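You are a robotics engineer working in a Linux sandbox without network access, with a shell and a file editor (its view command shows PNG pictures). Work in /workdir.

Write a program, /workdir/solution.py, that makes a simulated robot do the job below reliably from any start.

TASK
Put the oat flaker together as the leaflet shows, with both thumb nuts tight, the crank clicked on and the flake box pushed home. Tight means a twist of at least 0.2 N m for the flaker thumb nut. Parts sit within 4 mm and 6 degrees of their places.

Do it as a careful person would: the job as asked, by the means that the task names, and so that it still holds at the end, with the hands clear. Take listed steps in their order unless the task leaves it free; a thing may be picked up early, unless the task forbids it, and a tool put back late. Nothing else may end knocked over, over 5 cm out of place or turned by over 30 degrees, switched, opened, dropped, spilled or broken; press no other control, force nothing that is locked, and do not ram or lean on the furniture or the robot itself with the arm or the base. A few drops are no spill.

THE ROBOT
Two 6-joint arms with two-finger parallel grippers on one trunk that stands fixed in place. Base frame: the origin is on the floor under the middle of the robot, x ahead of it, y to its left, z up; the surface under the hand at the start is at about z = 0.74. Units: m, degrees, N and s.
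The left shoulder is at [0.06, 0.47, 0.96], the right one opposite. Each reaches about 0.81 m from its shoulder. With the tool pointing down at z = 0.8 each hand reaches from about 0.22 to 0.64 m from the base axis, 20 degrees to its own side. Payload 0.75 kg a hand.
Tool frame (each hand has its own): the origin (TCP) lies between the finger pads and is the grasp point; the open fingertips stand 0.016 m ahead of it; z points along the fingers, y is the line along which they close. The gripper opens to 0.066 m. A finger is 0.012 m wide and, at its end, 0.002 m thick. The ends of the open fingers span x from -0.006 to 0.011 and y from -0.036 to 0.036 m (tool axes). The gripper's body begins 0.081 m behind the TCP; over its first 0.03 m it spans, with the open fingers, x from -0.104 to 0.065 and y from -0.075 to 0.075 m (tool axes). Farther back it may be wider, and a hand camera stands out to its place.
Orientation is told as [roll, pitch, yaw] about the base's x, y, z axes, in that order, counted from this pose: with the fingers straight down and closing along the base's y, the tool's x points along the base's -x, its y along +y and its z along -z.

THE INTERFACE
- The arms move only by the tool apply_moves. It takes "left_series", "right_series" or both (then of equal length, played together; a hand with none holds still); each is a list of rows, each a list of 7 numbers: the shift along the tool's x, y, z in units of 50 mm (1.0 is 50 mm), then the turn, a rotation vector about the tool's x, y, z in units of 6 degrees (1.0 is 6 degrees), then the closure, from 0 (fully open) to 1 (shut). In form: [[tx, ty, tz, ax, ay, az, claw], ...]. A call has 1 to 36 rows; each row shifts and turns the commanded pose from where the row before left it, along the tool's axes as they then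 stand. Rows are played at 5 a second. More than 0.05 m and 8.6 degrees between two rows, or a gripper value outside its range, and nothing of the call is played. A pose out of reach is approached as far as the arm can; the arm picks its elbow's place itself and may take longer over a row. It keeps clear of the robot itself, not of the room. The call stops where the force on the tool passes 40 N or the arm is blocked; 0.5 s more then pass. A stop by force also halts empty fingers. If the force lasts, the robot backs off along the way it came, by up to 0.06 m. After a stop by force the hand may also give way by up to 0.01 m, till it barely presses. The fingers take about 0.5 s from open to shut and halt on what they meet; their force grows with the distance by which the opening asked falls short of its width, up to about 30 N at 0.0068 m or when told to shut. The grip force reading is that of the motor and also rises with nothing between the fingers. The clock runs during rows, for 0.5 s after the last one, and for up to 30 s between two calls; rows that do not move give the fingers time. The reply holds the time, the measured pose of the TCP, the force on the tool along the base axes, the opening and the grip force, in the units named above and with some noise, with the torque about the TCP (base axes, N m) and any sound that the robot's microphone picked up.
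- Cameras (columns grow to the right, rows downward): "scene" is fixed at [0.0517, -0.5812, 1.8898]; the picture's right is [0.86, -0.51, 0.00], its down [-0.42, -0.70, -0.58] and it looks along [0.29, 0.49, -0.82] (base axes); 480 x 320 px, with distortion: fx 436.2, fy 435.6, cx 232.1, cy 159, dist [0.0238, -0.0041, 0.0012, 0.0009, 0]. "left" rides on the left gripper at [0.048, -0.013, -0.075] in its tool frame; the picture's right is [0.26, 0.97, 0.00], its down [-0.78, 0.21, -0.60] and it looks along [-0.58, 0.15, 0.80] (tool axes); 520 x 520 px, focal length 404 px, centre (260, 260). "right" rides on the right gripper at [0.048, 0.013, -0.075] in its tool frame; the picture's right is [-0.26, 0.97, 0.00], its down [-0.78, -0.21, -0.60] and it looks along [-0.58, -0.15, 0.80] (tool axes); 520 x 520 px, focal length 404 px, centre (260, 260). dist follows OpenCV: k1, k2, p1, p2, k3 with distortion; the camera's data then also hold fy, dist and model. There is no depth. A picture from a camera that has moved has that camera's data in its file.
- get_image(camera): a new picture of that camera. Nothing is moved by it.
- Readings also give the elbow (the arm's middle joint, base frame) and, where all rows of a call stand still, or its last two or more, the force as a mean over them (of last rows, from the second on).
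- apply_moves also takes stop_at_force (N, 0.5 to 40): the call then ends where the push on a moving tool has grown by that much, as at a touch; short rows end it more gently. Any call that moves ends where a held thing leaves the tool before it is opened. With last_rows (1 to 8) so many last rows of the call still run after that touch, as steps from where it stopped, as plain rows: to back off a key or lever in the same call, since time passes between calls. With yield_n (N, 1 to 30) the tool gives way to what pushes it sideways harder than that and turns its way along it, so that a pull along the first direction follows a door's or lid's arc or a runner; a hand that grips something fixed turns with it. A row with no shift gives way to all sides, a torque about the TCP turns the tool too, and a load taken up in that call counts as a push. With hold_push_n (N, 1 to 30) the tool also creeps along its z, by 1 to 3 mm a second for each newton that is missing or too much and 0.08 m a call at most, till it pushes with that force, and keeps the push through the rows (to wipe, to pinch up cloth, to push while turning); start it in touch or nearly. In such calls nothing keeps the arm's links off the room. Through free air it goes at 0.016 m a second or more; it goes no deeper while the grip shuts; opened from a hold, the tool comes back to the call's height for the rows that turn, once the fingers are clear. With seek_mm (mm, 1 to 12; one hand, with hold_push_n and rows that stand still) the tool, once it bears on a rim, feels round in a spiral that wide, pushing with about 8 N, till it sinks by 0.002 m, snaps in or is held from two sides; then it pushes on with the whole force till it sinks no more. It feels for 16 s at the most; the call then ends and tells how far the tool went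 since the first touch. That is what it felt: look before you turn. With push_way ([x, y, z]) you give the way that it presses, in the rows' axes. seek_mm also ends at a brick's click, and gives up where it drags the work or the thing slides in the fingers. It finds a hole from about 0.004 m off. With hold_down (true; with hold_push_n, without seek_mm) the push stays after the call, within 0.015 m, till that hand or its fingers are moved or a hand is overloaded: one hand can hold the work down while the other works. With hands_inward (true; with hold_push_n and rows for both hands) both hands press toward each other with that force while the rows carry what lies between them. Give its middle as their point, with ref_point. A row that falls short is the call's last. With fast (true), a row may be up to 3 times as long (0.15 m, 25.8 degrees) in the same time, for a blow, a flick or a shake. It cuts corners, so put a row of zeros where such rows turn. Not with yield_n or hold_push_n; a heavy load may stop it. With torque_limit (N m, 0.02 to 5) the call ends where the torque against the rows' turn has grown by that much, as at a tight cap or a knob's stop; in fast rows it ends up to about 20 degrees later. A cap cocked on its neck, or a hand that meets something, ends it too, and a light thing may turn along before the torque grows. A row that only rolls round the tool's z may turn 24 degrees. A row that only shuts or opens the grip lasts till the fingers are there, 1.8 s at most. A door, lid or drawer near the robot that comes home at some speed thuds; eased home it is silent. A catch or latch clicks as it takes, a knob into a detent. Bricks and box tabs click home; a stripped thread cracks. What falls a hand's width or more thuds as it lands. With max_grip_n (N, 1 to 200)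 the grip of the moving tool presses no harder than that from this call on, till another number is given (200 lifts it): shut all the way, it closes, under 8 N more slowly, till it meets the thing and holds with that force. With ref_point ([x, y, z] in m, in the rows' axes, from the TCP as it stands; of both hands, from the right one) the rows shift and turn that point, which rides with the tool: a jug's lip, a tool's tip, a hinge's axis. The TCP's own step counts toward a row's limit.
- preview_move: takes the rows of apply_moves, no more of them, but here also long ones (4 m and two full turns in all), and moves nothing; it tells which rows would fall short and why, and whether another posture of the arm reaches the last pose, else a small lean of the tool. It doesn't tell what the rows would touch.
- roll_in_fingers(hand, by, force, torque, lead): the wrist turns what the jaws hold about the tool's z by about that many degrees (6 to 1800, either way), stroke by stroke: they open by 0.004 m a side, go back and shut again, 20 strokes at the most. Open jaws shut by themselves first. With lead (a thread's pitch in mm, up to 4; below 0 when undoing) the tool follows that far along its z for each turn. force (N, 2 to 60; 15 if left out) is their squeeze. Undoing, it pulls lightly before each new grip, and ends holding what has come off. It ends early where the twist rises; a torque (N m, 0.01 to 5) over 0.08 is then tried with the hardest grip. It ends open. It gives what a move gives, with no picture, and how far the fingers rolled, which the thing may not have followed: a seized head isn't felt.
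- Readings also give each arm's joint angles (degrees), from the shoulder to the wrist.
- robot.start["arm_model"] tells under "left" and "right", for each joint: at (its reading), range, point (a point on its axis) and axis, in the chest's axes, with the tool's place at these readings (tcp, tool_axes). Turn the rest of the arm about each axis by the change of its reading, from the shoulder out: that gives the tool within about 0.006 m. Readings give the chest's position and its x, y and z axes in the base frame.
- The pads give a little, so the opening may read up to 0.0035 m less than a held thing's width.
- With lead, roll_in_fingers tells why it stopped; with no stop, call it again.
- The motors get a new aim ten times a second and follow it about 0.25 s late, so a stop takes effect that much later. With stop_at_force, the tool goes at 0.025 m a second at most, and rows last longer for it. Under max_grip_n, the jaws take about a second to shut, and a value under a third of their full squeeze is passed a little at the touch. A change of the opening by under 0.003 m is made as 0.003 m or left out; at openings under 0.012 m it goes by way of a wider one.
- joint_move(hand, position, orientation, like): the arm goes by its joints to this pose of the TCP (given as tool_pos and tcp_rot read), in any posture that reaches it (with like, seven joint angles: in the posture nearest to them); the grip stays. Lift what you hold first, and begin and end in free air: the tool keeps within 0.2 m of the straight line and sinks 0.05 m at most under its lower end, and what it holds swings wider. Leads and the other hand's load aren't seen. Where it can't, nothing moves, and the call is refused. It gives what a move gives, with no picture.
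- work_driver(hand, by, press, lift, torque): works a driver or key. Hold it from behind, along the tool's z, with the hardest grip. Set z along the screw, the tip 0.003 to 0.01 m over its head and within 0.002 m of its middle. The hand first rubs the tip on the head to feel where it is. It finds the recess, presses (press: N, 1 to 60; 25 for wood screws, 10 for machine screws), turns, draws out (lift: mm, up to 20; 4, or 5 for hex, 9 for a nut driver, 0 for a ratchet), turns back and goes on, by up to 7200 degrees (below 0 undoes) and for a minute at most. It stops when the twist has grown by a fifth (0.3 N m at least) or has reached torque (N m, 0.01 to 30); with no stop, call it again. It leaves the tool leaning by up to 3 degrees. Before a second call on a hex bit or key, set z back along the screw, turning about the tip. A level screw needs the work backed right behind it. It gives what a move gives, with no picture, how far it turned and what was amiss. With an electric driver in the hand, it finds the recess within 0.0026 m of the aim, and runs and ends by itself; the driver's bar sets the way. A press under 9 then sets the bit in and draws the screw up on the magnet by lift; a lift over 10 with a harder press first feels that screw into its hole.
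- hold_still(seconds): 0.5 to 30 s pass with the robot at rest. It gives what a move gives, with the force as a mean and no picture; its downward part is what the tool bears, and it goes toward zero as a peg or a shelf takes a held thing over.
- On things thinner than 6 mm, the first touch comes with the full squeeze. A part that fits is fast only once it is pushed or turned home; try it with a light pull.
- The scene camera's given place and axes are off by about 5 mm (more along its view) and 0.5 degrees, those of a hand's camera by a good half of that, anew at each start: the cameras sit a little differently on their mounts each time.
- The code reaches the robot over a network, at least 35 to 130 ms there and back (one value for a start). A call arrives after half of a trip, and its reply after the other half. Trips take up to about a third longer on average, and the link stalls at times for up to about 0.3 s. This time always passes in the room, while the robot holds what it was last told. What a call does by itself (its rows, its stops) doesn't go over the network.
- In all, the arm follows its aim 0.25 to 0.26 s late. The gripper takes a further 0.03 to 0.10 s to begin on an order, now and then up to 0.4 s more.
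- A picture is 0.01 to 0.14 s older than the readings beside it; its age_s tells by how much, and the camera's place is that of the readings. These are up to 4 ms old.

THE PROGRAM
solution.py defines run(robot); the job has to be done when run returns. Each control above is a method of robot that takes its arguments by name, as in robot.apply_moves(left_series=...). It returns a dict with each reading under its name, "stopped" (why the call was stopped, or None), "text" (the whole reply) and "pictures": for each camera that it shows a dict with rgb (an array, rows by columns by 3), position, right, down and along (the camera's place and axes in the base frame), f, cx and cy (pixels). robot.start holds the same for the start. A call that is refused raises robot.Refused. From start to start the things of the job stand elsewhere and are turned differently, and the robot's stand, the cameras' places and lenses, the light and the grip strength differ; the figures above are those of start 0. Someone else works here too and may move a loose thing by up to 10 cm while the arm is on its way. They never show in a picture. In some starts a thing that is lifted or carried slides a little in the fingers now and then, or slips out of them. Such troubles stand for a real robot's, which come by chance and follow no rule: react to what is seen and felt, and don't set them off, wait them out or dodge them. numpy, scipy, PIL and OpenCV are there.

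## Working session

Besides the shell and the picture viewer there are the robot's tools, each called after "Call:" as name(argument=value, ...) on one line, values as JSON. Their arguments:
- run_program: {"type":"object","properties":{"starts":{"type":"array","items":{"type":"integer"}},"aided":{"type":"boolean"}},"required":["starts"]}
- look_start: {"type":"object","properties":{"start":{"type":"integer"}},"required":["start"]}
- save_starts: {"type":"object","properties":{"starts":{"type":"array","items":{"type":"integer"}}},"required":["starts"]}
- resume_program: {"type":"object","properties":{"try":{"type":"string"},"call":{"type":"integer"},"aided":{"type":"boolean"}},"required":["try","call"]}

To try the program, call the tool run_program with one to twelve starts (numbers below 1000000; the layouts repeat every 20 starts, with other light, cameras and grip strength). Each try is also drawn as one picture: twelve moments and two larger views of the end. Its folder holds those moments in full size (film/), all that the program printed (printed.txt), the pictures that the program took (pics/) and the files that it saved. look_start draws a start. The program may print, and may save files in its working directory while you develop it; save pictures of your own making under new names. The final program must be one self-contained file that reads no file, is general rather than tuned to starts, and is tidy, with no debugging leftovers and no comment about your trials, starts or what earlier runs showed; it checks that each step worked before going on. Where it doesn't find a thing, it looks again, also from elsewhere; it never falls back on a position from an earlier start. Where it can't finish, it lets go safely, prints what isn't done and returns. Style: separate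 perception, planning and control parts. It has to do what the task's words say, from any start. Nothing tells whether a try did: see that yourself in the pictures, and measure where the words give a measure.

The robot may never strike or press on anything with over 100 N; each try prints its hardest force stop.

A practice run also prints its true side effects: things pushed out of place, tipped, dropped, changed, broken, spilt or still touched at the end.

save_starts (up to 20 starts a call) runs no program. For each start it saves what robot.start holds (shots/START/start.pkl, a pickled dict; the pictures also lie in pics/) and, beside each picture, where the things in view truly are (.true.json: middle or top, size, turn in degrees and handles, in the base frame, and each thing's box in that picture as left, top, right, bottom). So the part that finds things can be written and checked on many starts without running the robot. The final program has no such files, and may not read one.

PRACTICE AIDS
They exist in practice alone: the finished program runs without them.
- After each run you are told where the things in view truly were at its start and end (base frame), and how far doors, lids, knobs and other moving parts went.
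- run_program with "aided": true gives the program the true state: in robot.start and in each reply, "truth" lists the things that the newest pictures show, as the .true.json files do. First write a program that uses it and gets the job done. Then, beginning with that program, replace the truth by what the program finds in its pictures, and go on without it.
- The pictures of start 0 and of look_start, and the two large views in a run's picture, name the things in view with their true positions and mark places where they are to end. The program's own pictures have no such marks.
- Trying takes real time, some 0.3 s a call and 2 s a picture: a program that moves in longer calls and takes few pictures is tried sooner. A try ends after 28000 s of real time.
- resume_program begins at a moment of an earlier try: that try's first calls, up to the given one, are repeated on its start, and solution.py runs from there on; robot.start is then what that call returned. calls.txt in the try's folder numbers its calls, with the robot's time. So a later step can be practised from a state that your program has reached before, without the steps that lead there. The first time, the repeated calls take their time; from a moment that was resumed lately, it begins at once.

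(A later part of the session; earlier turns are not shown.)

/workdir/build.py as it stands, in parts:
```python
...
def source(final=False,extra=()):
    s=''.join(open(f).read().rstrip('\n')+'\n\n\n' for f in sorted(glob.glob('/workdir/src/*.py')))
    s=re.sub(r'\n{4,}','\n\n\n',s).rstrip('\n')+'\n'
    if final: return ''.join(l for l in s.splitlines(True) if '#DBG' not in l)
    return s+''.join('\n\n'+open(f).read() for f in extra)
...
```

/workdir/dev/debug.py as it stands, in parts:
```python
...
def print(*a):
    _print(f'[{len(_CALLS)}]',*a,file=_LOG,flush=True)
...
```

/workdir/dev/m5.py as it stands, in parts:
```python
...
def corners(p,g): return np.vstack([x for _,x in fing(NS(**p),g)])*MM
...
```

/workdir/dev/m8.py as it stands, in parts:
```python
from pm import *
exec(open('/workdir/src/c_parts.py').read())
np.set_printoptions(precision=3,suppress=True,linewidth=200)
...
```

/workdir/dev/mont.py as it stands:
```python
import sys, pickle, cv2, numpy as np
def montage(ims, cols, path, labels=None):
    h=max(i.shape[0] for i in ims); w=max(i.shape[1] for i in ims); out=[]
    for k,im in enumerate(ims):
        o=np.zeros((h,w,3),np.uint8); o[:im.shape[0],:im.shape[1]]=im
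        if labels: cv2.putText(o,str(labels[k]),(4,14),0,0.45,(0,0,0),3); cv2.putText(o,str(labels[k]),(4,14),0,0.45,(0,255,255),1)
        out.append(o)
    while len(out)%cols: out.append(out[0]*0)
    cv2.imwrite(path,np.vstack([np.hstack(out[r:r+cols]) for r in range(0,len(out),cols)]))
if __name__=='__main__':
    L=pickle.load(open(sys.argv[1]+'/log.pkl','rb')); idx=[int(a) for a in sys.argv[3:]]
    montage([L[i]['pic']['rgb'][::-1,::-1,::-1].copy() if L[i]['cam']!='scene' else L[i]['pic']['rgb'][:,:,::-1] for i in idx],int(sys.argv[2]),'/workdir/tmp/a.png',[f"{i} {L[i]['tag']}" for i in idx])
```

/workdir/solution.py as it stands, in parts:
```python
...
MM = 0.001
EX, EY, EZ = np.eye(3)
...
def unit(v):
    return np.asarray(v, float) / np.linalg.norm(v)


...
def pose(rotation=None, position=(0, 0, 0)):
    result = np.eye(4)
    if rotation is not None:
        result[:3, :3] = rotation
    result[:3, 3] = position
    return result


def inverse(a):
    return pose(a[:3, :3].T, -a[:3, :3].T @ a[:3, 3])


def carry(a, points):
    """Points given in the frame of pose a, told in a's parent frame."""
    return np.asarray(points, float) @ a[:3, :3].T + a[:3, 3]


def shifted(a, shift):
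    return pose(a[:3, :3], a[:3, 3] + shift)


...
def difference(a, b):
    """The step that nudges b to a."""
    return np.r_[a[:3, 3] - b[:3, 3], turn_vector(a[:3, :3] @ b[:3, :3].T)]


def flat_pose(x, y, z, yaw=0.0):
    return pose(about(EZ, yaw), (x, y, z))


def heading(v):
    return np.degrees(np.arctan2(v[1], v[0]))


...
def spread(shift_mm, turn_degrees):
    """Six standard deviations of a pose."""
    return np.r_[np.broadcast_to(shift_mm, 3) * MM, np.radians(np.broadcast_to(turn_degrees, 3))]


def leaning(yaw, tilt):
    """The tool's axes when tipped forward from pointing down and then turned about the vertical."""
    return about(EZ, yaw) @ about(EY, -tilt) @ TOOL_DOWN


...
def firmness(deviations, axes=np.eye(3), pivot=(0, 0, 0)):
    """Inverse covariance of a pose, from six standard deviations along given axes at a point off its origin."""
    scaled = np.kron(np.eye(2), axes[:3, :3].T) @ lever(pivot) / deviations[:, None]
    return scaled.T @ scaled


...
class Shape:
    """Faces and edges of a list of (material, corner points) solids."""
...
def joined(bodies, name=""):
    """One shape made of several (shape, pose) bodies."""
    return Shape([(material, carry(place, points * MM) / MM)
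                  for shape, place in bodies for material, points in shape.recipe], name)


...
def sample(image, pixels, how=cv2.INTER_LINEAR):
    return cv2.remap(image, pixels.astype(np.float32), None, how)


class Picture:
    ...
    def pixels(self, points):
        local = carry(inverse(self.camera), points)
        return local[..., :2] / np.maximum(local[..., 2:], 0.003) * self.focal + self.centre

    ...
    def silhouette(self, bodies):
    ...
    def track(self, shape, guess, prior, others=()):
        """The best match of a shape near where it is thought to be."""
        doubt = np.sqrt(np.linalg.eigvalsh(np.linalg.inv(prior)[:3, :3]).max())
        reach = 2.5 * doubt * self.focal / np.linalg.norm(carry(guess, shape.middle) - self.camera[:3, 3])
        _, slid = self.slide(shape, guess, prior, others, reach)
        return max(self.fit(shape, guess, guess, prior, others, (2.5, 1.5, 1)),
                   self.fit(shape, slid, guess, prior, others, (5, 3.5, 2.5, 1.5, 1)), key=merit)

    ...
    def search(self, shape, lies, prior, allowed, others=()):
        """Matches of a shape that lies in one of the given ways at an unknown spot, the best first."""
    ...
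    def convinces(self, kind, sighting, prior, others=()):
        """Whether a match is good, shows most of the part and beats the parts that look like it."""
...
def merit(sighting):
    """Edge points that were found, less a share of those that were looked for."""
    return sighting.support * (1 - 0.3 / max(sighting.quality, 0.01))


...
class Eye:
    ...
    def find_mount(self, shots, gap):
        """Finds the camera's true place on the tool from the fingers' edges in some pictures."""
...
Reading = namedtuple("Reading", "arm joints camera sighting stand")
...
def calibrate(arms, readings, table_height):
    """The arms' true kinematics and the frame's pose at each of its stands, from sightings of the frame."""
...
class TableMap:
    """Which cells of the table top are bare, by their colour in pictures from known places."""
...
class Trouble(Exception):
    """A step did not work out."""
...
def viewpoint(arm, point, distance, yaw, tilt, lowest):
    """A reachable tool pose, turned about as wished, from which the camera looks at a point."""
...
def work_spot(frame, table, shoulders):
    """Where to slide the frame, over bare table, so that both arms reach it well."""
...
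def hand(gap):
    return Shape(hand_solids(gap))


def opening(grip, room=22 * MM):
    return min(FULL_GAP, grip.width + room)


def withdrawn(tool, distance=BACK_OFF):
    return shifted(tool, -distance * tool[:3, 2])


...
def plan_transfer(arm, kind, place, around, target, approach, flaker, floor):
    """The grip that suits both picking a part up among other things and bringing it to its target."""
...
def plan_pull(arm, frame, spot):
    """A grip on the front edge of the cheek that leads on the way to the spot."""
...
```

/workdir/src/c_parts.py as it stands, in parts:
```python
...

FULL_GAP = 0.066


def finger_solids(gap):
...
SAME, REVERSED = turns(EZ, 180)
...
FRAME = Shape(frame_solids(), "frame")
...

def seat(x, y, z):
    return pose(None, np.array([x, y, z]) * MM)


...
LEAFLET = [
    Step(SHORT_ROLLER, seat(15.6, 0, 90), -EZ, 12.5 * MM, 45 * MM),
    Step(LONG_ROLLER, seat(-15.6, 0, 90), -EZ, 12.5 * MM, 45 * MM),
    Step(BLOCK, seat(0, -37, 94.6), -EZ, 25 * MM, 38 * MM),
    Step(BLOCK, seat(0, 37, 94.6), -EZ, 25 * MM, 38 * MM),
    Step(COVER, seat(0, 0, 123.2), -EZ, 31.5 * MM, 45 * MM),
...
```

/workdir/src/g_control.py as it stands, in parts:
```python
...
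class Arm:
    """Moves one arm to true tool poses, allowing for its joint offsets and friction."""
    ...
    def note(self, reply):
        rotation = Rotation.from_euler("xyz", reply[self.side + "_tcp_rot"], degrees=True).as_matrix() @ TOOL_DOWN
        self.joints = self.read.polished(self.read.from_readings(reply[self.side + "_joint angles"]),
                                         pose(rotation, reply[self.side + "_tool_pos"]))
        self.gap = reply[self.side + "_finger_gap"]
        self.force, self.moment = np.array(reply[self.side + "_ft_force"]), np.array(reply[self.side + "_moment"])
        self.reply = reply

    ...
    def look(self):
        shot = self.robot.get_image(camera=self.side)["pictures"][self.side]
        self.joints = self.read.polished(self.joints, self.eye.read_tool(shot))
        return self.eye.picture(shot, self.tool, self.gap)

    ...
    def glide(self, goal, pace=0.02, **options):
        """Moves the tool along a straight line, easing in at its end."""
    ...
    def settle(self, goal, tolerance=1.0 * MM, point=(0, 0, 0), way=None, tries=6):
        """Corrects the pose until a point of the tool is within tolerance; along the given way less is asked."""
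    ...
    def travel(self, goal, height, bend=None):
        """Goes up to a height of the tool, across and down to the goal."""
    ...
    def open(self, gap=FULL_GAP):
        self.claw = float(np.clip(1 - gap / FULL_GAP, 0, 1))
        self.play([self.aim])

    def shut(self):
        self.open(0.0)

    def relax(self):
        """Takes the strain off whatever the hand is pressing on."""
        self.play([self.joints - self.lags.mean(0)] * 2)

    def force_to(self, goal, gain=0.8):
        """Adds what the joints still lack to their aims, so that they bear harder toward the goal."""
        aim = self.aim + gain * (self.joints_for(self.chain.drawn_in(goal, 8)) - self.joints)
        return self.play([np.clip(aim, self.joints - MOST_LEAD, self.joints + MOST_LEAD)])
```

```bash
cd /workdir && cat build.py dev/debug.py dev/lib.py dev/ov.py; ls runs/013_start9; cat runs/013_start9/trace.txt | head -70
```

```text
import sys,glob,re
def source(final=False,extra=()):
    s=''.join(open(f).read().rstrip('\n')+'\n\n\n' for f in sorted(glob.glob('/workdir/src/*.py')))
    s=re.sub(r'\n{4,}','\n\n\n',s).rstrip('\n')+'\n'
    if final: return ''.join(l for l in s.splitlines(True) if '#DBG' not in l)
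    return s+''.join('\n\n'+open(f).read() for f in extra)
if __name__=='__main__':
    final='final' in sys.argv
    open('/workdir/solution.py','w').write(source(final,[] if final else [f'/workdir/dev/{a}.py' for a in sys.argv[1:]]+['/workdir/dev/debug.py']))
# ---- development only ----
import pickle, os, time, traceback
np.set_printoptions(precision=2,suppress=True,linewidth=220)
_LOG=open('trace.txt','w'); _PICS=[]; _CALLS=[]; _print=print; _JOB=[]
def print(*a):
    _print(f'[{len(_CALLS)}]',*a,file=_LOG,flush=True)
class _Rec:
    def __init__(s,r): s._r=r; s.start=r.start; s.Refused=r.Refused
    def __getattr__(s,name):
        def call(**kw):
            try: r=getattr(s._r,name)(**kw)
            except s.Refused as e: print('REFUSED',name,e); raise
            _CALLS.append((name,kw,{k:v for k,v in r.items() if k!='pictures'}))
            extra=[l for l in r.get('text','').split('\n') if l and not l.startswith(('t:','left_','right_','chest','left joints','right joints','stops so far'))]
            if extra and name!='get_image': print('  >>',name,' / '.join(extra)[:400])
            return r
        return call
def _overlay(pic,items):
    im=(255*(pic.rgb[:,:,::-1]/255.)**.75).astype('uint8').copy()
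    for i,(sh,T,oth) in enumerate(items):
        S=pic.usable(pic.outline(sh,T,[*oth,*pic.fingers],5))
        for u in S.pixels: cv2.circle(im,tuple(np.round(u*16).astype(int)),10,[(0,0,255),(255,0,0),(0,255,0),(255,0,255)][i%4],-1,cv2.LINE_AA,4)
    return im[::-1,::-1]
def _name(shape):
    return getattr(shape,'name',None) or f'shape{len(shape.solids)}'
_look=Arm.look
def _dlook(self):
    p=_look(self); p.n=len(_PICS); p.items=[]
    _PICS.append(dict(shot=p.shot,side=self.side,joints=self.joints,tool=self.tool,gap=self.gap,mount=self.eye.mount,black=self.eye.black,offsets=self.chain.offsets,shoulder=self.chain.shoulder,call=len(_CALLS),truth=_CALLS[-1][2].get('truth'),fits=[]))
    return p
Arm.look=_dlook
def _note(pic,kind,shape,guess,prior,others,s):
    if not hasattr(pic,'n'): return
    _PICS[pic.n]['fits'].append(dict(kind=kind,name=_name(shape),recipe=shape.recipe,guess=guess,prior=prior,others=[(o.recipe,T) for o,T in others],result=tuple(s) if s else None))
    if not s: print(f'  pic{pic.n} {kind} {_name(shape)} none'); return
    d=difference(s.place,guess)/spread(1,1) if kind=='track' else ''
    print(f'  pic{pic.n} {kind} {_name(shape)} q{s.quality:.2f} s{s.support:.0f} at',np.round(s.place[:3,3]*1000,1),f'{heading(s.place[:,0]):.1f}',np.round(d,1) if kind=='track' else '')
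    pic.items.append((shape,s.place,others)); os.makedirs('ov',exist_ok=True); cv2.imwrite(f'ov/{pic.n}.jpg',_overlay(pic,pic.items))
_track=Picture.track; _search=Picture.search
def _dtrack(self,shape,guess,prior,others=()):
    s=_track(self,shape,guess,prior,others); _note(self,'track',shape,guess,prior,others,s); return s
def _dsearch(self,shape,lies,prior,allowed,others=()):
    r=_search(self,shape,lies,prior,allowed,others); _note(self,'search',shape,lies,prior,others,r[0] if r else None); return r
Picture.track=_dtrack; Picture.search=_dsearch
_run=run
def run(robot):
    t=time.time()
    try: _run(_Rec(robot))
    except Exception: print(traceback.format_exc()); _print(traceback.format_exc()[-600:])
    finally:
        _print(f'real {time.time()-t:.0f}s cpu {time.process_time():.0f}s pics {len(_PICS)}')
        for p in _PICS: p['shot']={**p['shot'],'rgb':cv2.imencode('.png',p['shot']['rgb'])[1]}
        pickle.dump(dict(start=robot.start,pics=_PICS,calls=_CALLS),open('log.pkl','wb'))
import os; os.environ['OPENBLAS_NUM_THREADS']='1'
import sys,pickle,json,time,glob
for _f in sorted(glob.glob('/workdir/src/*.py')): exec(compile(open(_f).read(),_f,'exec'))
from mont import montage
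np.set_printoptions(precision=2,suppress=True,linewidth=200)
def overlay(pic,items,k=1.0):
    im=cv2.resize((255*(pic.rgb[:,:,::-1]/255.)**.75).astype('uint8'),None,fx=k,fy=k,interpolation=cv2.INTER_CUBIC if k>1 else cv2.INTER_AREA)
    for i,(sh,T) in enumerate(items):
        S=pic.usable(pic.outline(sh,T,items[:i]+items[i+1:]+pic.fingers,4/k))
        for u,w in zip(S.pixels,S.weights): cv2.circle(im,tuple(np.round(((u+.5)*k-.5)*16).astype(int)),10,(0,0,255) if w==1 else (255,0,0),-1,cv2.LINE_AA,4)
    return im[::-1,::-1].copy()
def load(run):
    L=pickle.load(open(glob.glob(f'/workdir/runs/{run}/log.pkl')[0],'rb'))
    for p in L['pics']: p['shot']['rgb']=cv2.imdecode(p['shot']['rgb'],1)
    return L
def read_tool(r,s): return pose(Rotation.from_euler("xyz", r[s+"_tcp_rot"], degrees=True).as_matrix() @ TOOL_DOWN,r[s+'_tool_pos'])
def picture(p): return Picture(p['shot'],p['tool']@p['mount'],p['black'],(Shape(finger_solids(p['gap'])),p['tool']))
def commanded(L,s):
    C=None
    for i,(n,kw,r) in enumerate(L['calls']):
        if n=='joint_move' and kw['hand']==s: C=pose(Rotation.from_euler("xyz",kw['orientation'],degrees=True).as_matrix()@TOOL_DOWN,kw['position'])
        elif n=='apply_moves' and s+'_series' in kw and C is not None:
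            for row in kw[s+'_series']: C=C@pose(turn(np.radians(row[3:6])*6),np.array(row[:3])*.05)
        else: continue
        yield i+1,C,r
        if r['stopped']: C=read_tool(r,s)
import sys,cv2,glob
from mont import montage
run=glob.glob('/workdir/runs/'+sys.argv[1])[0]; idx=sys.argv[2:]
k=520 if len(idx)<=6 else 390
montage([cv2.resize(cv2.imread(f'{run}/ov/{i}.jpg'),(k,k),interpolation=cv2.INTER_AREA) for i in idx],min(len(idx),3 if k==520 else 4),'/workdir/tmp/a.jpg',idx)
calls.txt
film
film.png
log.pkl
map.png
ov
pics
printed.txt
solution.py
trace.txt
[5] mount [ 2.88  0.26 -5.82 -0.01  0.22  0.21] [0.01 0.02 0.02 0.01 0.01 0.02]
[10] mount [ 3.39 -0.09 -4.46 -0.07  0.01 -0.07] [0.01 0.02 0.04 0.01 0.01 0.  ]
[12]   pic4 search frame q0.65 s345 at [575.  -25.3 741.5] 3.4 
[14]   pic5 track frame q0.61 s372 at [572.9 -26.9 740.6] 3.6 [-2.1 -1.6 -0.9 -0.7  0.3  0.2]
[16]   pic6 track frame q0.63 s383 at [577.   -1.4 739.9] 3.2 [-1.7  1.4  0.  -0.1 -0.1 -0.2]
[19]   pic7 track frame q0.63 s315 at [574.9  -9.7 740. ] 0.7 [-0.7  1.6  0.2  0.  -0.1  0. ]
[21]   pic8 track frame q0.59 s357 at [574.3 -15.4 741. ] 0.1 [-0.9 -1.6  1.2 -0.3  0.1  0. ]
[23]   pic9 track frame q0.62 s391 at [575.  -14.9 741.9] 0.5 [-0.9 -2.5  2.1 -0.4  0.1  0.1]
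[25]   pic10 track frame q0.63 s405 at [578.  -12.8 740.1] 0.5 [ 0.9  0.5  0.5  0.1 -0.1  0.1]
[29] pull [576.99 -13.14 739.57] [401.66   2.2  739.57] [-32.45  37.    44.21] [ 0.82  0.   -0.57] 1
[32]   pic13 track frame q0.61 s362 at [576.6  -9.  739.6] 0.6 [-0.4  4.1  0.   0.2  0.1  0.1]
[36]   lift [-0.  -0.1  0.1  0.   0.   0. ] [-3.9  3.4  1.9] [ 0.21 -0.97 -0.56 -0.29  0.04  0.72]
[37]   lift [-0.1  -0.07  0.18  0.05  0.11 -0.01] [-1.1  0.5  1.3] [ 0.2  -1.36 -0.35 -0.29  0.11  0.78]
[38]   lift [-0.1  -0.17  0.18  0.11  0.13 -0.03] [ 1.8 -1.9 -1.1] [ 0.21 -1.78 -0.07 -0.27  0.14  0.77]
[39]   lift [-0.1  -0.12  0.24  0.15  0.34 -0.04] [ 3.2 -3.2 -2.2] [ 0.18 -2.16  0.27  0.14  0.18  0.36]
[40]   lift [-0.2  -0.12  0.34  0.21  0.35 -0.06] [ 5.7 -5.4 -2.9] [ 0.16 -2.53  0.6   0.5   0.2  -0.05]
[41]   lift [-0.19 -0.07  0.34  0.11  0.23 -0.23] [  9.9 -12.1  -5.5] [ 0.12 -2.79  0.61  0.44  0.49 -0.04]
[42]   lift [-0.49  0.06  0.43  0.15  0.34 -0.14] [10.2 -9.5 -9. ] [ 0.1  -3.05  0.71  0.7   0.62 -0.3 ]
[43]   lift [-1.88  0.89  0.41  0.15  0.22  0.04] [  9.3  -9.6 -10.6] [ 0.2  -3.11  0.29  0.53  0.62  0.14]
[44]   lift [-2.07  0.97  0.5   0.15  0.23 -0.06] [ 6.5 -8.5 -8.6] [ 0.27 -3.11 -0.22  0.32  0.77  0.52]
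[45]   lift [-2.86  1.48  0.72  0.32  0.35  0.08] [  4.2  -6.  -10.7] [ 0.4  -3.03 -0.78  0.4   0.65  0.68]
[46]   lift [-2.87  1.61  0.8   0.3   0.45  0.19] [  2.3  -5.7 -13.4] [ 0.51 -2.97 -1.23  0.65  0.5   0.72]
[47]   lift [-2.96  1.61  0.91  0.3   0.45  0.19] [  1.6  -1.3 -13.6] [ 0.62 -2.89 -1.73  0.86  0.36  0.81]
[47]    3 [ 0.09  1.41 -3.09  0.3   0.45  0.19] [  1.6  -1.3 -13.6] 0.0178
[48]    6 [ 0.22  3.39 -3.33  0.24 -0.43  0.35] [ 11.9 -13.5 -11.4] 0.0178
[49]    13 [ 0.44  6.79 -3.33  0.23 -0.16  0.59] [ 11.9 -11.6 -10.2] 0.0178
[50]    19 [ 0.58  9.03 -3.04  0.15  0.1   0.95] [ 14.  -13.7 -11.4] 0.0178
[51]    24 [ 0.66 10.29 -3.2   0.14 -0.13  1.  ] [ 15.3 -11.6 -11.4] 0.0178
[52]    30 [ 0.7  10.93 -2.85  0.23  0.26  1.43] [ 16.9 -10.8 -11.7] 0.0178
[53]    36 [ 0.68 10.62 -2.96  0.24 -0.18  1.68] [ 16.7  -8.4 -10.5] 0.0178
[54]    44 [ 0.66 10.31 -3.12  0.17  0.09  1.55] [ 15.8  -6.5 -11.2] 0.0181
[55]    50 [ 0.59  9.18 -3.22  0.15 -0.03  1.31] [ 15.7  -6.5 -10.7] 0.0181
[56]    57 [ 0.56  8.74 -3.09  0.02  0.24  1.31] [15.6 -5.5 -9.8] 0.0181
[57]    64 [ 0.5   7.78 -3.26 -0.03  0.42  1.08] [ 16.6  -6.6 -11.8] 0.0181
[58]    70 [ 0.47  7.32 -3.15 -0.1   0.18  0.86] [ 15.2  -6.8 -11.9] 0.0183
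[59]    78 [ 0.45  7.05 -3.16  0.1   0.29  1.16] [ 14.2  -5.6 -10.6] 0.0183
[60]    86 [ 0.42  6.55 -3.17  0.32  0.21  0.74] [ 14.9  -6.3 -12.4] 0.0185
[61]    96 [ 0.39  6.05 -3.2   0.39  0.3   0.46] [ 14.2  -6.  -12.5] 0.0185
[62]    103 [ 0.35  5.51 -3.26  0.07 -0.08  0.71] [ 14.1  -6.1 -11.9] 0.0185
[63]    112 [ 0.36  5.65 -3.33  0.24  0.24  0.61] [ 14.2  -7.7 -13.2] 0.0187
[64]    121 [ 0.3   4.71 -3.13  0.46  0.15  0.5 ] [ 14.1  -5.6 -12.4] 0.0187
[65]    130 [ 0.3   4.7  -3.22  0.43 -0.08  0.45] [ 14.9  -7.3 -13.9] 0.0189
[66]    140 [ 0.27  4.29 -3.1   0.28  0.29  0.55] [ 13.2  -6.1 -12.7] 0.0189
[67]    149 [ 0.25  3.91 -2.91  0.25  0.17  0.72] [ 13.   -6.2 -12.5] 0.0189
[68]    157 [ 0.28  4.44 -2.67  0.13  0.24  0.5 ] [ 13.6  -8.6 -15.5] 0.0191
[69]    167 [ 0.3   4.66 -2.72  0.2   0.34  0.43] [ 13.3  -7.1 -13.7] 0.0191
[70]    175 [ 0.21  3.26 -2.53  0.24  0.13  0.59] [ 12.   -7.1 -16.2] 0.0189
[75]   pic14 track frame q0.69 s335 at [416.1  10.4 739.1] 6.1 [14.6  4.3 -0.5  0.2 -0.1  5.6]
[78]   pic15 track frame q0.53 s425 at [415.3   6.2 740.9] 6.3 [-0.8 -4.2  1.8 -0.8 -0.1  0.2]
[80]   pic16 track frame q0.65 s450 at [416.9   7.2 738.1] 6.1 [ 1.3 -0.4 -1.1  0.2 -0.3 -0.4]
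[82]   pic17 track frame q0.61 s436 at [416.7   6.4 739.9] 6.4 [ 1.1 -1.1  0.1  0.  -0.3  0.1]
[85]   pic18 track frame q0.62 s469 at [398.8  14.5 739.2] 6.6 [-16.4   7.2  -0.5   2.8   2.7   0.2]
[87]   pic19 track frame q0.60 s529 at [413.2  -2.8 738.5] 6.0 [-0.  -3.6 -0.9 -0.3 -0.1  0.1]
[89]   pic20 track frame q0.67 s456 at [412.5   0.8 740. ] 5.7 [1.  1.1 0.6 0.2 0.1 0. ]
[91]   pic21 track frame q0.61 s428 at [411.2   0.7 738.9] 5.6 [-0.5  0.8 -0.4  0.2  0.1 -0.1]
[93]   pic22 track frame q0.61 s424 at [409.8  -0.  738.9] 5.7 [-1.7  0.1 -0.2  0.1  0.5 -0. ]
[95]   pic23 track frame q0.62 s386 at [411.3   1.7 739.9] 5.7 [-0.   1.8  0.7  0.   0.1  0.1]
[95] calib [-0.7  0.3 -0.2  2.4  1.8  3.1  1.4 -2.9  0.3  0.9  0.3  0.4 -3.6  0.5  2.1 -1.4  2.9  0.5] [739. 573. -22.   0. 411.  -0.  98.] [1.2 1.6 1.6 0.6 2.1 0.9 2.5 2.5 1.4 0.9 2.2 1.8 1.  2.1 1. ]
```

```bash
cd /workdir && python -c "
import cv2
im=cv2.imread('runs/013_start9/film.png'); print(im.shape)
cv2.imwrite('tmp/a.jpg',im,[1,85])"; ls runs/013_start9/film; cat runs/013_start9/printed.txt | head; sed -n 1,30p tmp/truth.txt
```

```text
(1000, 1280, 3)
00_0s.png
01_12s.png
02_24s.png
03_36s.png
04_47s.png
05_59s.png
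06_64s.png
07_75s.png
08_88s.png
09_105s.png
10_121s.png
11_128s.png
real 118s cpu 11s pics 24
short-axle roller
   0 [0.58, -0.209, 0.759] [0.03, 0.03, 0.092] -150.0 90 [0.744, 0.774] {}
   1 [0.551, -0.261, 0.759] [0.03, 0.03, 0.092] -144.0 90 [0.744, 0.774] {}
   2 [0.593, -0.2, 0.759] [0.03, 0.03, 0.092] -138.0 90 [0.744, 0.774] {}
   3 [0.572, -0.281, 0.759] [0.03, 0.03, 0.092] -133.0 90 [0.744, 0.774] {}
   4 [0.603, -0.149, 0.759] [0.03, 0.03, 0.092] -136.0 90 [0.744, 0.774] {}
   5 [0.58, -0.199, 0.759] [0.03, 0.03, 0.092] -121.0 90 [0.744, 0.774] {}
   6 [0.535, -0.197, 0.759] [0.03, 0.03, 0.092] -142.0 90 [0.744, 0.774] {}
   7 [0.51, -0.156, 0.759] [0.03, 0.03, 0.092] -140.0 90 [0.744, 0.774] {}
   8 [0.597, -0.289, 0.759] [0.03, 0.03, 0.092] -132.0 90 [0.744, 0.774] {}
   9 [0.641, -0.31, 0.759] [0.03, 0.03, 0.092] -154.0 90 [0.744, 0.774] {}
   10 [0.634, -0.194, 0.759] [0.03, 0.03, 0.092] -150.0 90 [0.744, 0.774] {}
   11 [0.645, -0.26, 0.759] [0.03, 0.03, 0.092] -137.0 90 [0.744, 0.774] {}
   12 [0.566, -0.195, 0.759] [0.03, 0.03, 0.092] -142.0 90 [0.744, 0.774] {}
   13 [0.589, -0.293, 0.759] [0.03, 0.03, 0.092] -128.0 90 [0.744, 0.774] {}
   14 [0.577, -0.242, 0.759] [0.03, 0.03, 0.092] -143.0 90 [0.744, 0.774] {}
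   15 [0.551, -0.14, 0.759] [0.03, 0.03, 0.092] -147.0 90 [0.744, 0.774] {}
   16 [0.546, -0.345, 0.759] [0.03, 0.03, 0.092] -157.0 90 [0.744, 0.774] {}
   17 [0.633, -0.237, 0.759] [0.03, 0.03, 0.092] -141.0 90 [0.744, 0.774] {}
   18 [0.57, -0.302, 0.759] [0.03, 0.03, 0.092] -142.0 90 [0.744, 0.774] {}
   19 [0.557, -0.3, 0.759] [0.03, 0.03, 0.092] -138.0 90 [0.744, 0.774] {}
long-axle roller
   0 [0.514, -0.21, 0.759] [0.03, 0.03, 0.122] 145.0 90 [0.744, 0.774] {}
   1 [0.485, -0.269, 0.759] [0.03, 0.03, 0.122] 151.0 90 [0.744, 0.774] {}
   2 [0.528, -0.215, 0.759] [0.03, 0.03, 0.122] 157.0 90 [0.744, 0.774] {}
   3 [0.508, -0.301, 0.759] [0.03, 0.03, 0.122] 162.0 90 [0.744, 0.774] {}
   4 [0.539, -0.166, 0.759] [0.03, 0.03, 0.122] 159.0 90 [0.744, 0.774] {}
   5 [0.522, -0.232, 0.759] [0.03, 0.03, 0.122] 174.0 90 [0.744, 0.774] {}
   6 [0.469, -0.207, 0.759] [0.03, 0.03, 0.122] 153.0 90 [0.744, 0.774] {}
   7 [0.445, -0.168, 0.759] [0.03, 0.03, 0.122] 155.0 90 [0.744, 0.774] {}
```

View /workdir/tmp/a.jpg

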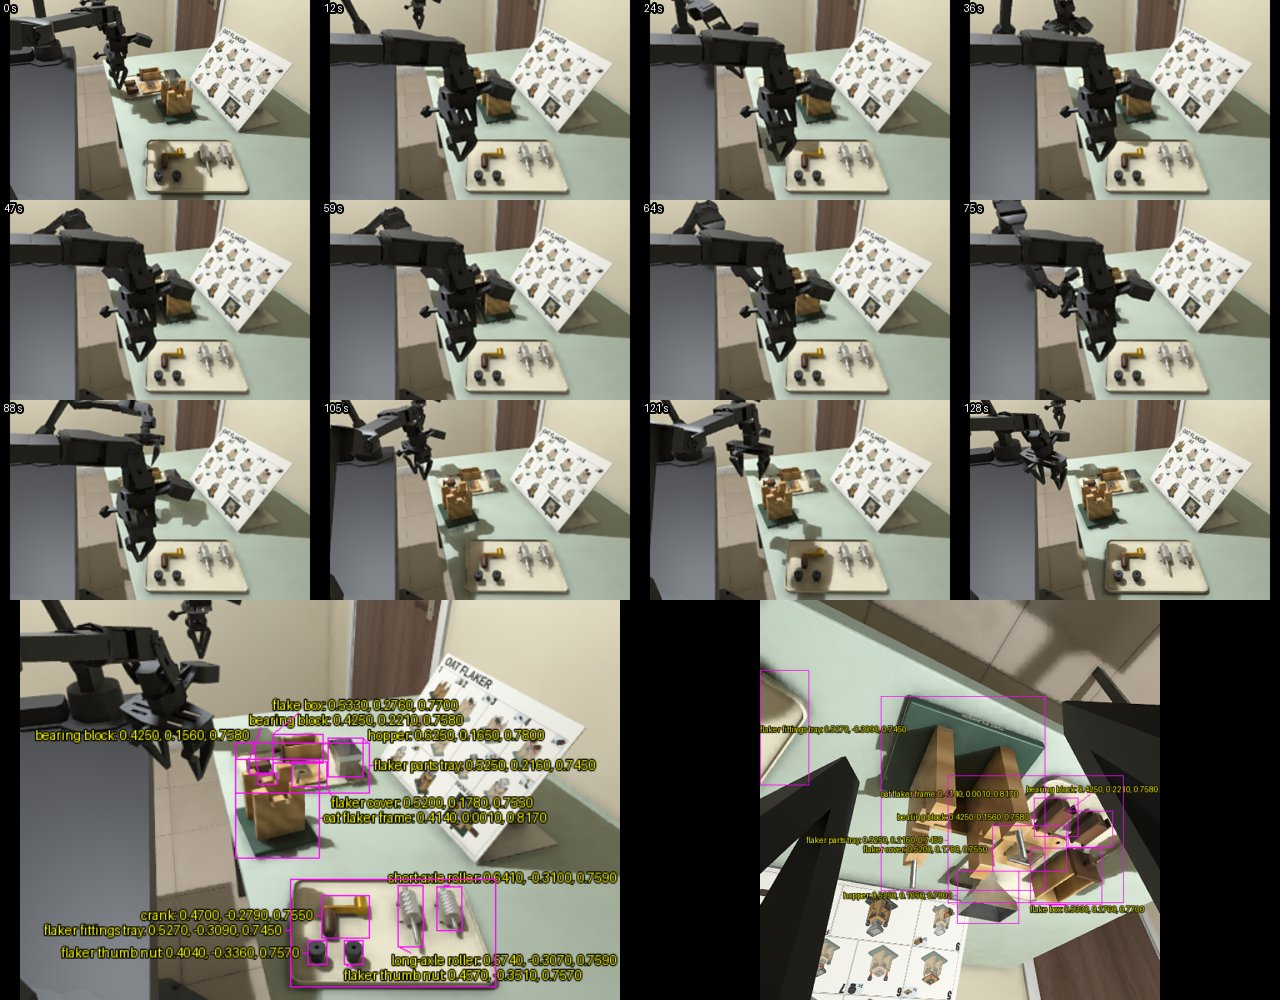

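```bash
cd /workdir
git status >/dev/null 2>&1 || (git init -q . && printf 'runs\nshots\ntmp\nstart*\n__pycache__\nlook*\n' > .gitignore && git add -A >/dev/null && git -c user.name=me -c user.email=me@x commit -qm base && echo git ok)
rm src/h_job.py
cat > src/h_bench.py <<'EOF'
# ======================================================================================
# Keeping track of the bench
# ======================================================================================

TABLE_HEIGHT = 0.74
FRAME_VIEWS = [(30, 0, 0.3), (75, -20, 0.26), (50, 20, 0.32), (0, -25, 0.26), (-35, 5, 0.3), (10, 20, 0.34)]
FRAME_SPOTS = [(0.5, 0.05), (0.5, -0.05), (0.5, 0.2), (0.5, -0.2), (0.38, 0.05), (0.62, -0.05)]
PART_SPOTS = [(0.52, 0.27), (0.45, 0.42), (0.42, 0.2), (0.64, 0.2), (0.62, 0.42), (0.56, 0.04), (0.45, 0.58)]
ANYWHERE = firmness(spread((50, 50, 2.5), (0.5, 0.5, 10)))

Loose = namedtuple("Loose", "kind place")


def on_table(points):
    return (points[..., 0] > 0.15) & (points[..., 0] < 0.8) & (np.abs(points[..., 1]) < 0.75)


def middle(part):
    return carry(part.place, part.kind.shape.middle)


class Bench:
    """What is known of the things on the table, and the looks that keep it up to date."""

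    def __init__(self, arms):
        self.arms = self.left, self.right = arms
        self.frame, self.table, self.readings = None, None, []
        self.flaker, self.fitted, self.loose = FRAME, [], []

    def note_fitted(self, shape, seat):
        self.fitted.append((shape, seat))
        self.flaker = joined([(FRAME, SAME), *self.fitted], "flaker")

    def other(self, arm):
        return self.right if arm is self.left else self.left

    @property
    def safe_height(self):
        return TABLE_HEIGHT + self.flaker.corners[:, 2].max() + 0.06

    def park(self, arm):
        rest = pose(leaning(0, 0), (0.33, 0.9 * arm.chain.shoulder[1], self.safe_height + 0.04))
        if np.linalg.norm(arm.tool[:3, 3] - rest[:3, 3]) > 0.08:
            arm.travel(rest, self.safe_height, 1)

    def look_at(self, arm, point, distance, yaw=0.0, tilt=0.0):
        """A picture of a point; the yaw counts outward from the direction in which the arm reaches for it."""
        yaw = yaw * np.sign(arm.chain.shoulder[1]) + heading(point - arm.chain.shoulder)
        arm.travel(viewpoint(arm, point, distance, yaw, tilt, self.safe_height), self.safe_height, 1)
        return arm.look()

    def find_mounts(self):
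        for arm in self.arms:
            shots = [arm.robot.start["pictures"][arm.side]]
            arm.travel(pose(leaning(0, 0), (0.4, 0.7 * arm.chain.shoulder[1], 1.03)), self.safe_height, 1)
            shots.append(arm.look().shot)
            self.park(arm)
            arm.eye.find_mount(shots + [arm.look().shot], arm.gap)

    def find_frame(self):
        """Looks about for the frame; gives the arm that saw it."""
        lies = [flat_pose(0, 0, TABLE_HEIGHT, yaw) for yaw in range(-72, 73, 12)]
        for x, y in FRAME_SPOTS:
            arm = self.left if y > 0 else self.right
            self.park(self.other(arm))
            picture = self.look_at(arm, np.array([x, y, TABLE_HEIGHT + 0.05]), 0.38, 35, -5)
            found = picture.search(self.flaker, lies, firmness(spread((50, 50, 20), (4, 4, 10))), on_table)
            if found and found[0].quality > 0.45 and found[0].support > 80:
                self.frame = found[0].place
                return arm
        raise Trouble("the frame was not found")

    def study_frame(self, arm, stand, views):
        """Sights the frame from several sides and calibrates the arm on it; gives the joints and pictures."""
        self.park(self.other(arm))
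        taken = []
        for yaw, tilt, distance in views:
            picture = self.look_at(arm, carry(self.frame, (0, 0, 0.06)), distance, yaw, tilt)
            taken.append((arm.joints, picture.shot))
            known = sum(reading.arm is arm for reading in self.readings)
            sighting = picture.track(FRAME, self.frame, firmness(spread(20, 4) if known < 3 else spread(10, 2)))
            if sighting.quality > 0.45 and sighting.support > 80:
                self.readings.append(Reading(arm, arm.joints, picture.camera, sighting, stand))
                chains, places = calibrate(self.arms, self.readings, TABLE_HEIGHT)
                self.frame = places[stand]
                for each in self.arms:
                    each.chain = chains[each]
        return taken

    def map_table(self, arm, taken):
        for yaw in (20, 70):
            shot = self.look_at(arm, carry(self.frame, (-0.14, -0.4 * self.frame[1, 3], 0)), 0.4, yaw, -30).shot
            taken.append((arm.joints, shot))
        pictures = [arm.eye.picture(shot, arm.chain.tool(joints), FULL_GAP) for joints, shot in taken]
        self.table = TableMap(pictures, FRAME, self.frame)

    def sight_frame(self, picture, others=(), doubt=spread((4, 4, 3), (0.6, 0.6, 1.5))):
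        """The frame's pose as this picture has it, which also makes up for what is left of the arm's errors."""
        sighting = picture.track(self.flaker, self.frame, firmness(doubt, pivot=0.1 * EZ), others)
        if sighting.quality < 0.35 or sighting.support < 40:
            raise Trouble("the frame is not where it was")
        top = carry(sighting.place, 0.1 * EZ)
        self.frame = flat_pose(*top[:2], self.frame[2, 3], heading(sighting.place[:, 0]))
        return sighting.place

    def survey(self, picture, kinds):
        """Notes the loose parts that a picture shows and gives them."""
        flaker, found = [(self.flaker, self.frame)], []

        def allowed(points):
            return on_table(points) & (sample(picture.silhouette(flaker), picture.pixels(points)) == 0)

        for kind in kinds:
            found += [(merit(sighting), Loose(kind, sighting.place))
                      for sighting in picture.search(kind.shape, lies(kind, self.frame[2, 3] + 3 * MM), ANYWHERE,
                                                     allowed, flaker)
                      if picture.convinces(kind, sighting, ANYWHERE, flaker)]
        fresh, known = [part for _, part in sorted(found, key=lambda entry: -entry[0])], self.loose
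        self.loose = []
        for part in fresh + known:
            if all(np.linalg.norm(middle(part) - middle(other)) > 0.025 for other in self.loose):
                self.loose.append(part)
        print('loose', [(p.kind.shape.name, np.round(p.place[:3, 3] * 1000).astype(int).tolist()) for p in self.loose if any(p is f for f in fresh)])  #DBG
        return [part for part in self.loose if any(part is new for new in fresh)]

    def find(self, kind):
        """Looks for a loose part, first where it was last seen and then all over the table."""
        first = 1 if kind.side == "left" else -1
        spots = [middle(part)[:2] for part in self.loose if part.kind is kind]
        spots += [(x, y * side) for side in (first, -first) for x, y in PART_SPOTS]
        missing = {step.kind.shape: step.kind for step in LEAFLET[len(self.fitted):]}.values()
        for (yaw, distance), (x, y) in itertools.product(((15, 0.33), (-45, 0.28)), spots):
            arm = self.left if y + 0.1 * first > 0 else self.right
            self.park(self.other(arm))
            picture = self.look_at(arm, np.array([x, y, TABLE_HEIGHT]), distance, yaw, 5)
            for part in self.survey(picture, [each for each in missing if each is kind or each.side == arm.side]):
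                if part.kind is kind:
                    return part
        raise Trouble(f"the {kind.shape.name} was not found")

    def forget(self, part):
        self.loose = [other for other in self.loose if other is not part]

    def around(self, part):
        """The bodies that a hand must keep clear of at a loose part."""
        return [(self.flaker, self.frame)] + [(other.kind.shape, other.place) for other in self.loose if other is not part]
EOF
cat > src/i_job.py <<'EOF'
# ======================================================================================
# The job
# ======================================================================================

class Load:
    """A part in a hand."""

    def __init__(self, arm, kind, plan, place):
        self.arm, self.kind, self.plan = arm, kind, plan
        self.held = inverse(arm.tool) @ place
        self.held[1, 3] = inverse(plan.grip.tool)[1, 3]

    @property
    def body(self):
        return self.kind.shape, self.arm.tool @ self.held

    def tool_for(self, place):
        return place @ self.plan.twin @ inverse(self.held)

    def check(self):
        if abs(self.arm.gap - self.plan.grip.width) > 5 * MM:
            raise Trouble(f"the {self.kind.shape.name} is not in the fingers")

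    def sight(self, picture):
        """Measures anew how the part lies in the fingers."""
        self.check()
        shape, place = self.body
        tool = self.arm.tool
        prior = firmness(spread((3, 0.5, 3), (1.5, 6, 1.5)), tool, carry(tool, PINCH) - place[:3, 3])
        sighting = picture.track(shape, place, prior)
        if sighting.quality > 0.3:
            self.held = inverse(tool) @ sighting.place
        print('  held', difference(self.held, inverse(self.plan.grip.tool)) / spread(1, 1), 'gap', self.arm.gap)  #DBG


class Job:
    def __init__(self, robot):
        self.arms = self.left, self.right = Arm(robot, "left"), Arm(robot, "right")
        self.bench = Bench(self.arms)

    def get_ready(self):
        """Calibrates the cameras and arms and draws the frame to where both hands reach it."""
        bench = self.bench
        bench.find_mounts()
        arm = bench.find_frame()
        bench.map_table(arm, bench.study_frame(arm, 0, FRAME_VIEWS))
        spot = work_spot(bench.frame, bench.table, [each.chain.shoulder for each in self.arms])
        for _ in range(3):
            if np.linalg.norm(spot[:3, 3] - bench.frame[:3, 3]) > 0.025:
                self.pull_frame(arm, shifted(bench.frame, spot[:3, 3] - bench.frame[:3, 3]))
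        bench.study_frame(arm, 1, FRAME_VIEWS[1:4])
        bench.study_frame(bench.other(arm), 1, FRAME_VIEWS)

    def pull_frame(self, arm, spot):
        bench = self.bench
        grip, _, bend = plan_pull(arm, bench.frame, spot)
        print('pull', bench.frame[:3, 3] * 1000, spot[:3, 3] * 1000, grip.tool[:3, 3] * 1000, grip.tool[:3, 2], bend)  #DBG
        shift = spot[:3, 3] - bench.frame[:3, 3]
        arm.travel(withdrawn(bench.frame @ grip.tool, 0.06), bench.safe_height, bend)
        hold = bench.sight_frame(arm.look()) @ grip.tool
        arm.open(opening(grip))
        arm.glide(hold, 0.012)
        arm.settle(hold, 2 * MM, tries=2)
        arm.shut()
        if abs(arm.gap - grip.width) < 4 * MM:
            bench.frame = shifted(bench.frame, arm.drag(shift) * (1, 1, 0))
        arm.open(opening(grip))
        arm.glide(withdrawn(arm.tool, 0.06))
        arm.open()
        bench.sight_frame(arm.look(), doubt=spread((10, 10, 3), (0.7, 0.7, 8)))

    def pick(self, step):
        """Finds the part of a step and lifts it."""
        bench, kind = self.bench, step.kind
        part = bench.find(kind)
        arm = self.left if kind.side == "left" else self.right
        plan = plan_transfer(arm, kind, part.place, bench.around(part), bench.frame @ step.seat,
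                             bench.frame[:3, :3] @ step.way * step.clear, (bench.flaker, bench.frame), bench.frame[2, 3])
        bench.park(bench.other(arm))
        arm.travel(withdrawn(part.place @ plan.grip.tool, 0.07), bench.safe_height, plan.bend)
        place = part.place
        for distance, doubt in ((0.035, 5), (0, 2)):
            picture = arm.look()
            prior = firmness(spread((doubt, doubt, 2), (0.5, 0.5, doubt)))
            sighting = picture.track(kind.shape, place, prior, bench.around(part))
            if sighting.quality < 0.35:
                raise Trouble(f"the {kind.shape.name} is no longer where it was")
            place = sighting.place
            if not distance:
                arm.open(opening(plan.grip))
            arm.glide(withdrawn(place @ plan.grip.tool, distance), 0.008)
        arm.settle(place @ plan.grip.tool, 1.5 * MM, PINCH, tries=3)
        print('  at grip', difference(arm.tool, place @ plan.grip.tool) / spread(1, 1))  #DBG
        arm.shut()
        load = Load(arm, kind, plan, place)
        load.check()
        arm.glide(shifted(arm.tool, 0.05 * EZ), 0.01)
        load.sight(arm.look())
        bench.forget(part)
        return load

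    def line_up(self, load, step):
        """Carries a part to just before its fit; gives the frame as seen from there."""
        bench, arm = self.bench, load.arm
        goal = load.tool_for(bench.frame @ shifted(step.seat, -step.way * (step.clear + 0.015)))
        hanging = goal[2, 3] - carry(goal @ load.held, load.kind.shape.corners)[:, 2].min()
        arm.travel(goal, bench.safe_height + hanging - 0.02)
        for distance in (step.entry + 5 * MM, step.entry + 3 * MM):
            picture = arm.look()
            load.sight(picture)
            frame = bench.sight_frame(picture, [load.body])
            goal = load.tool_for(frame @ shifted(step.seat, -step.way * distance))
            if distance > step.entry + 4 * MM:
                arm.glide(goal, 0.006)
        arm.settle(goal, 0.7 * MM, load.held[:3, 3], frame[:3, :3] @ step.way)
        print('  lined up', difference(arm.tool @ load.held, goal @ load.held) / spread(1, 1))  #DBG
        return frame

    def insert(self, load, step, frame):
        arm, goal, way = load.arm, load.tool_for(frame @ step.seat), frame[:3, :3] @ step.way
        before = np.inf
        while True:
            left = (goal[:3, 3] - arm.tool[:3, 3]) @ way
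            print('  insert', difference(arm.tool @ load.held, goal @ load.held) / spread(1, 1), arm.force)  #DBG
            if left < 0 or left > before - 0.7 * MM:
                return left
            before = left
            arm.glide(shifted(goal, -way * max(left - 7 * MM, -2 * MM)), 0.002, free=False)

    def fit(self, step):
        load = self.pick(step)
        arm = load.arm
        frame = self.line_up(load, step)
        self.insert(load, step, frame)
        picture = arm.look(); load.sight(picture); _f = self.bench.sight_frame(picture, [load.body]); print('  seated', difference(inverse(_f) @ load.body[1], step.seat @ load.plan.twin) / spread(1, 1))  #DBG
        arm.open(opening(load.plan.grip, 8 * MM))
        arm.glide(withdrawn(arm.tool, 0.06), 0.01)
        arm.open()
        self.bench.note_fitted(step.kind.shape, step.seat)
        self.bench.sight_frame(arm.look())

    def assemble(self):
        if not self.bench.readings:
            self.get_ready()
        for step in LEAFLET[len(self.bench.fitted):5]:
            self.fit(step)


def run(robot):
    Job(robot).assemble()
EOF
python - <<'EOF'
import re
p='/workdir/src/g_control.py'; s=open(p).read()
s+='''
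    def drag(self, shift):
        """Slides what the hand grips over the table, bearing part of its weight. Gives the shift that was made."""
        start, way, length = self.tool, unit(shift), np.linalg.norm(shift)
        for stroke in range(50):
            gone = (self.tool[:3, 3] - start[:3, 3]) @ way
            if gone > length - 3 * MM or self.gap < 5 * MM:
                break
            lift = 5 * MM if self.force[2] > -10 else 0.0
            lead = 0.015 if stroke > 5 or not lift else 0.0
            self.force_to(shifted(start, way * min(length, gone + lead) + lift * EZ))
        print('  dragged', stroke, (self.tool[:3, 3] - start[:3, 3]) * 1000, self.force, self.gap)  #DBG
        self.relax()
        return self.tool[:3, 3] - start[:3, 3]
'''
open(p,'w').write(s)
p='/workdir/src/c_parts.py'; s=open(p).read()
s=s.replace('''FULL_GAP = 0.066
''','''FULL_GAP = 0.066
PINCH = np.array([2.7, 0, 8]) * MM
''')
s=s.replace('''def seat(x, y, z):''','''def lies(kind, floor):
    """The poses in which a part can stand upright on a floor, leaving out those that look alike."""
    upright = [twin for twin in kind.twins if twin[2, 2] > 0.9999]
    height = floor - kind.shape.corners[:, 2].min()
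    return [flat_pose(0, 0, height, yaw) for yaw in np.arange(6, 360 / len(upright), 12)]


def seat(x, y, z):''')
open(p,'w').write(s)
p='/workdir/dev/debug.py'; s=open(p).read()
s=s.replace("_run=run\n",'''import io
_RESUME=None; _BASE=0
def _consts():
    d={k:v for k,v in globals().items() if isinstance(v,(Shape,Kind)) or (isinstance(v,type) and v.__module__==Shape.__module__)}
    d.update({f'{k}.shape':v.shape for k,v in list(d.items()) if isinstance(v,Kind)}); d.update({f'step{i}':s for i,s in enumerate(LEAFLET)})
    return d
def _save(obj,tag):
    ids={id(v):k for k,v in _consts().items()}
    class P(pickle.Pickler):
        def persistent_id(s,o): return 'robot' if isinstance(o,_Rec) else ids.get(id(o))
    with open(f'ck_{_BASE+len(_CALLS)}.pkl','wb') as f: P(f).dump(obj)
    print('CHECKPOINT',tag)
def _restore(data,robot):
    c=_consts(); c['robot']=robot
    class U(pickle.Unpickler):
        def persistent_load(s,k): return c[k]
    return U(io.BytesIO(data)).load()
_fit=Job.fit; _pick=Job.pick; _PENDING=[]
def _dfit(self,step,*a):
    if not _PENDING: _save((self,None),'fit '+step.kind.shape.name)
    return _fit(self,step,*a)
def _dpick(self,step,*a):
    if _PENDING: return _PENDING.pop()
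    load=_pick(self,step,*a); _save((self,load),'holding'); return load
Job.fit=_dfit; Job.pick=_dpick
_run0=run
def _run(robot):
    if not _RESUME: return _run0(robot)
    job,load=_restore(_RESUME,robot)
    if load: _PENDING.append(load)
    r=robot.hold_still(seconds=0.5)
    for a in job.arms:
        old=a.tool; a.note(r); print('resume drift',difference(a.tool,old)/spread(1,1),a.gap)
    if 'experiment' in globals(): return experiment(job,load)
    Job.__init__=lambda s,r: s.__dict__.update(job.__dict__)
    _run0(robot)
''').replace("f'[{len(_CALLS)}]'","f'[{_BASE+len(_CALLS)}]'").replace("call=len(_CALLS)","call=_BASE+len(_CALLS)")
open(p,'w').write(s)
EOF
cat > dev/res.py <<'EOF'
import sys,glob
sys.path.insert(0,'/workdir'); from build import source
f=glob.glob(f'/workdir/runs/{sys.argv[1]}/ck_{sys.argv[2]}.pkl')[0]
import base64,zlib
s=source(False,[f'/workdir/dev/{a}.py' for a in sys.argv[3:]]+['/workdir/dev/debug.py'])
s+=f"\nimport base64,zlib\n_BASE={sys.argv[2]}; _RESUME=zlib.decompress(base64.b64decode({base64.b64encode(zlib.compress(open(f,'rb').read()))!r}))\n"
open('/workdir/solution.py','w').write(s); print(len(s))
EOF
python build.py && python -c "import ast;ast.parse(open('solution.py').read())"; head -8 runs/013_start9/calls.txt | cut -c1-150; wc -l runs/013_start9/calls.txt; cat dev/t1.py
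```

```text
1 0.8 s joint_move
2 3.4 s apply_moves
3 3.5 s get_image
4 5.5 s apply_moves
5 5.6 s get_image
6 6.8 s joint_move
7 9.6 s apply_moves
8 9.7 s get_image
95 runs/013_start9/calls.txt
from lib import *
SH={k:Shape(v) for k,v in dict(frame=frame_solids(),short=roller_solids(46),long=roller_solids(76),block=block_solids(),cover=cover_solids(),nut=nut_solids(),hopper=hopper_solids(),crank=crank_solids(),box=box_solids()).items()}
PER=dict(frame=180,short=180,long=360,block=180,cover=180,nut=1,hopper=180,crank=360,box=360)
mounts=pickle.load(open('/workdir/tmp/mounts.pkl','rb')); D=pickle.load(open('/workdir/tmp/starts.pkl','rb'))
fing=Shape(finger_solids(.066)); R={}
for (st,s),d in D.items():
    if st%2: continue
    shot=pickle.load(open(f'/workdir/shots/{st}/start.pkl','rb'))['pictures'][s]
    t0=time.time(); pic=Picture(shot,d['cam'],None,(fing,d['cam']@inverse(mounts[st,s]))); pic.black=np.median(tones(pic.rgb)[pic.hidden>0],0); t1=time.time(); pic.evidence; t2=time.time()
    for n in (['block','cover','hopper','box'] if s=='left' else ['frame','short','long','nut','crank']):
        Ts=[T for (m,_),T in d['things'].items() if m==n]; t3=time.time()
        r=pic.search(SH[n],[flat_pose(0,0,Ts[0][2,3]-.0015,y-PER[n]/2) for y in np.arange(0,PER[n],12)],firmness(spread((50,50,2),(.5,.5,10))),lambda p:(p[...,0]<.72)&(p[...,0]>.2)&(abs(p[...,1])<.7))
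        if not r: R.setdefault(n,[]).append(f'{st}:none'); continue
        e=min((difference(r[0].place,T) for T in Ts),key=lambda e:np.linalg.norm(e[:3])); far=[x for x in r if np.linalg.norm(x.place[:3,3]-r[0].place[:3,3])>.008]
        R.setdefault(n,[]).append(f"{st}: {np.linalg.norm(e[:3])*1000:.1f}mm {wrapped(np.degrees(e[5]),PER[n]):.1f}d q{r[0].quality:.2f} s{r[0].support:.0f} (next {far[0].quality if far else 0:.2f}) {time.time()-t3:.1f}s")
print(t1-t0,t2-t1)
for n,v in R.items(): print(n,' | '.join(v))bash: git: command not found
```

```bash
cd /workdir && python - <<'EOF'
p='/workdir/src/i_job.py'; s=open(p).read()
s=s.replace('''            if not distance:
                arm.open(opening(plan.grip))
''','').replace('''        arm.travel(withdrawn(part.place @ plan.grip.tool, 0.07)''','''        arm.open(opening(plan.grip))
        arm.travel(withdrawn(part.place @ plan.grip.tool, 0.07)''')
open(p,'w').write(s)
EOF
python build.py
```

```text
(no output)
```

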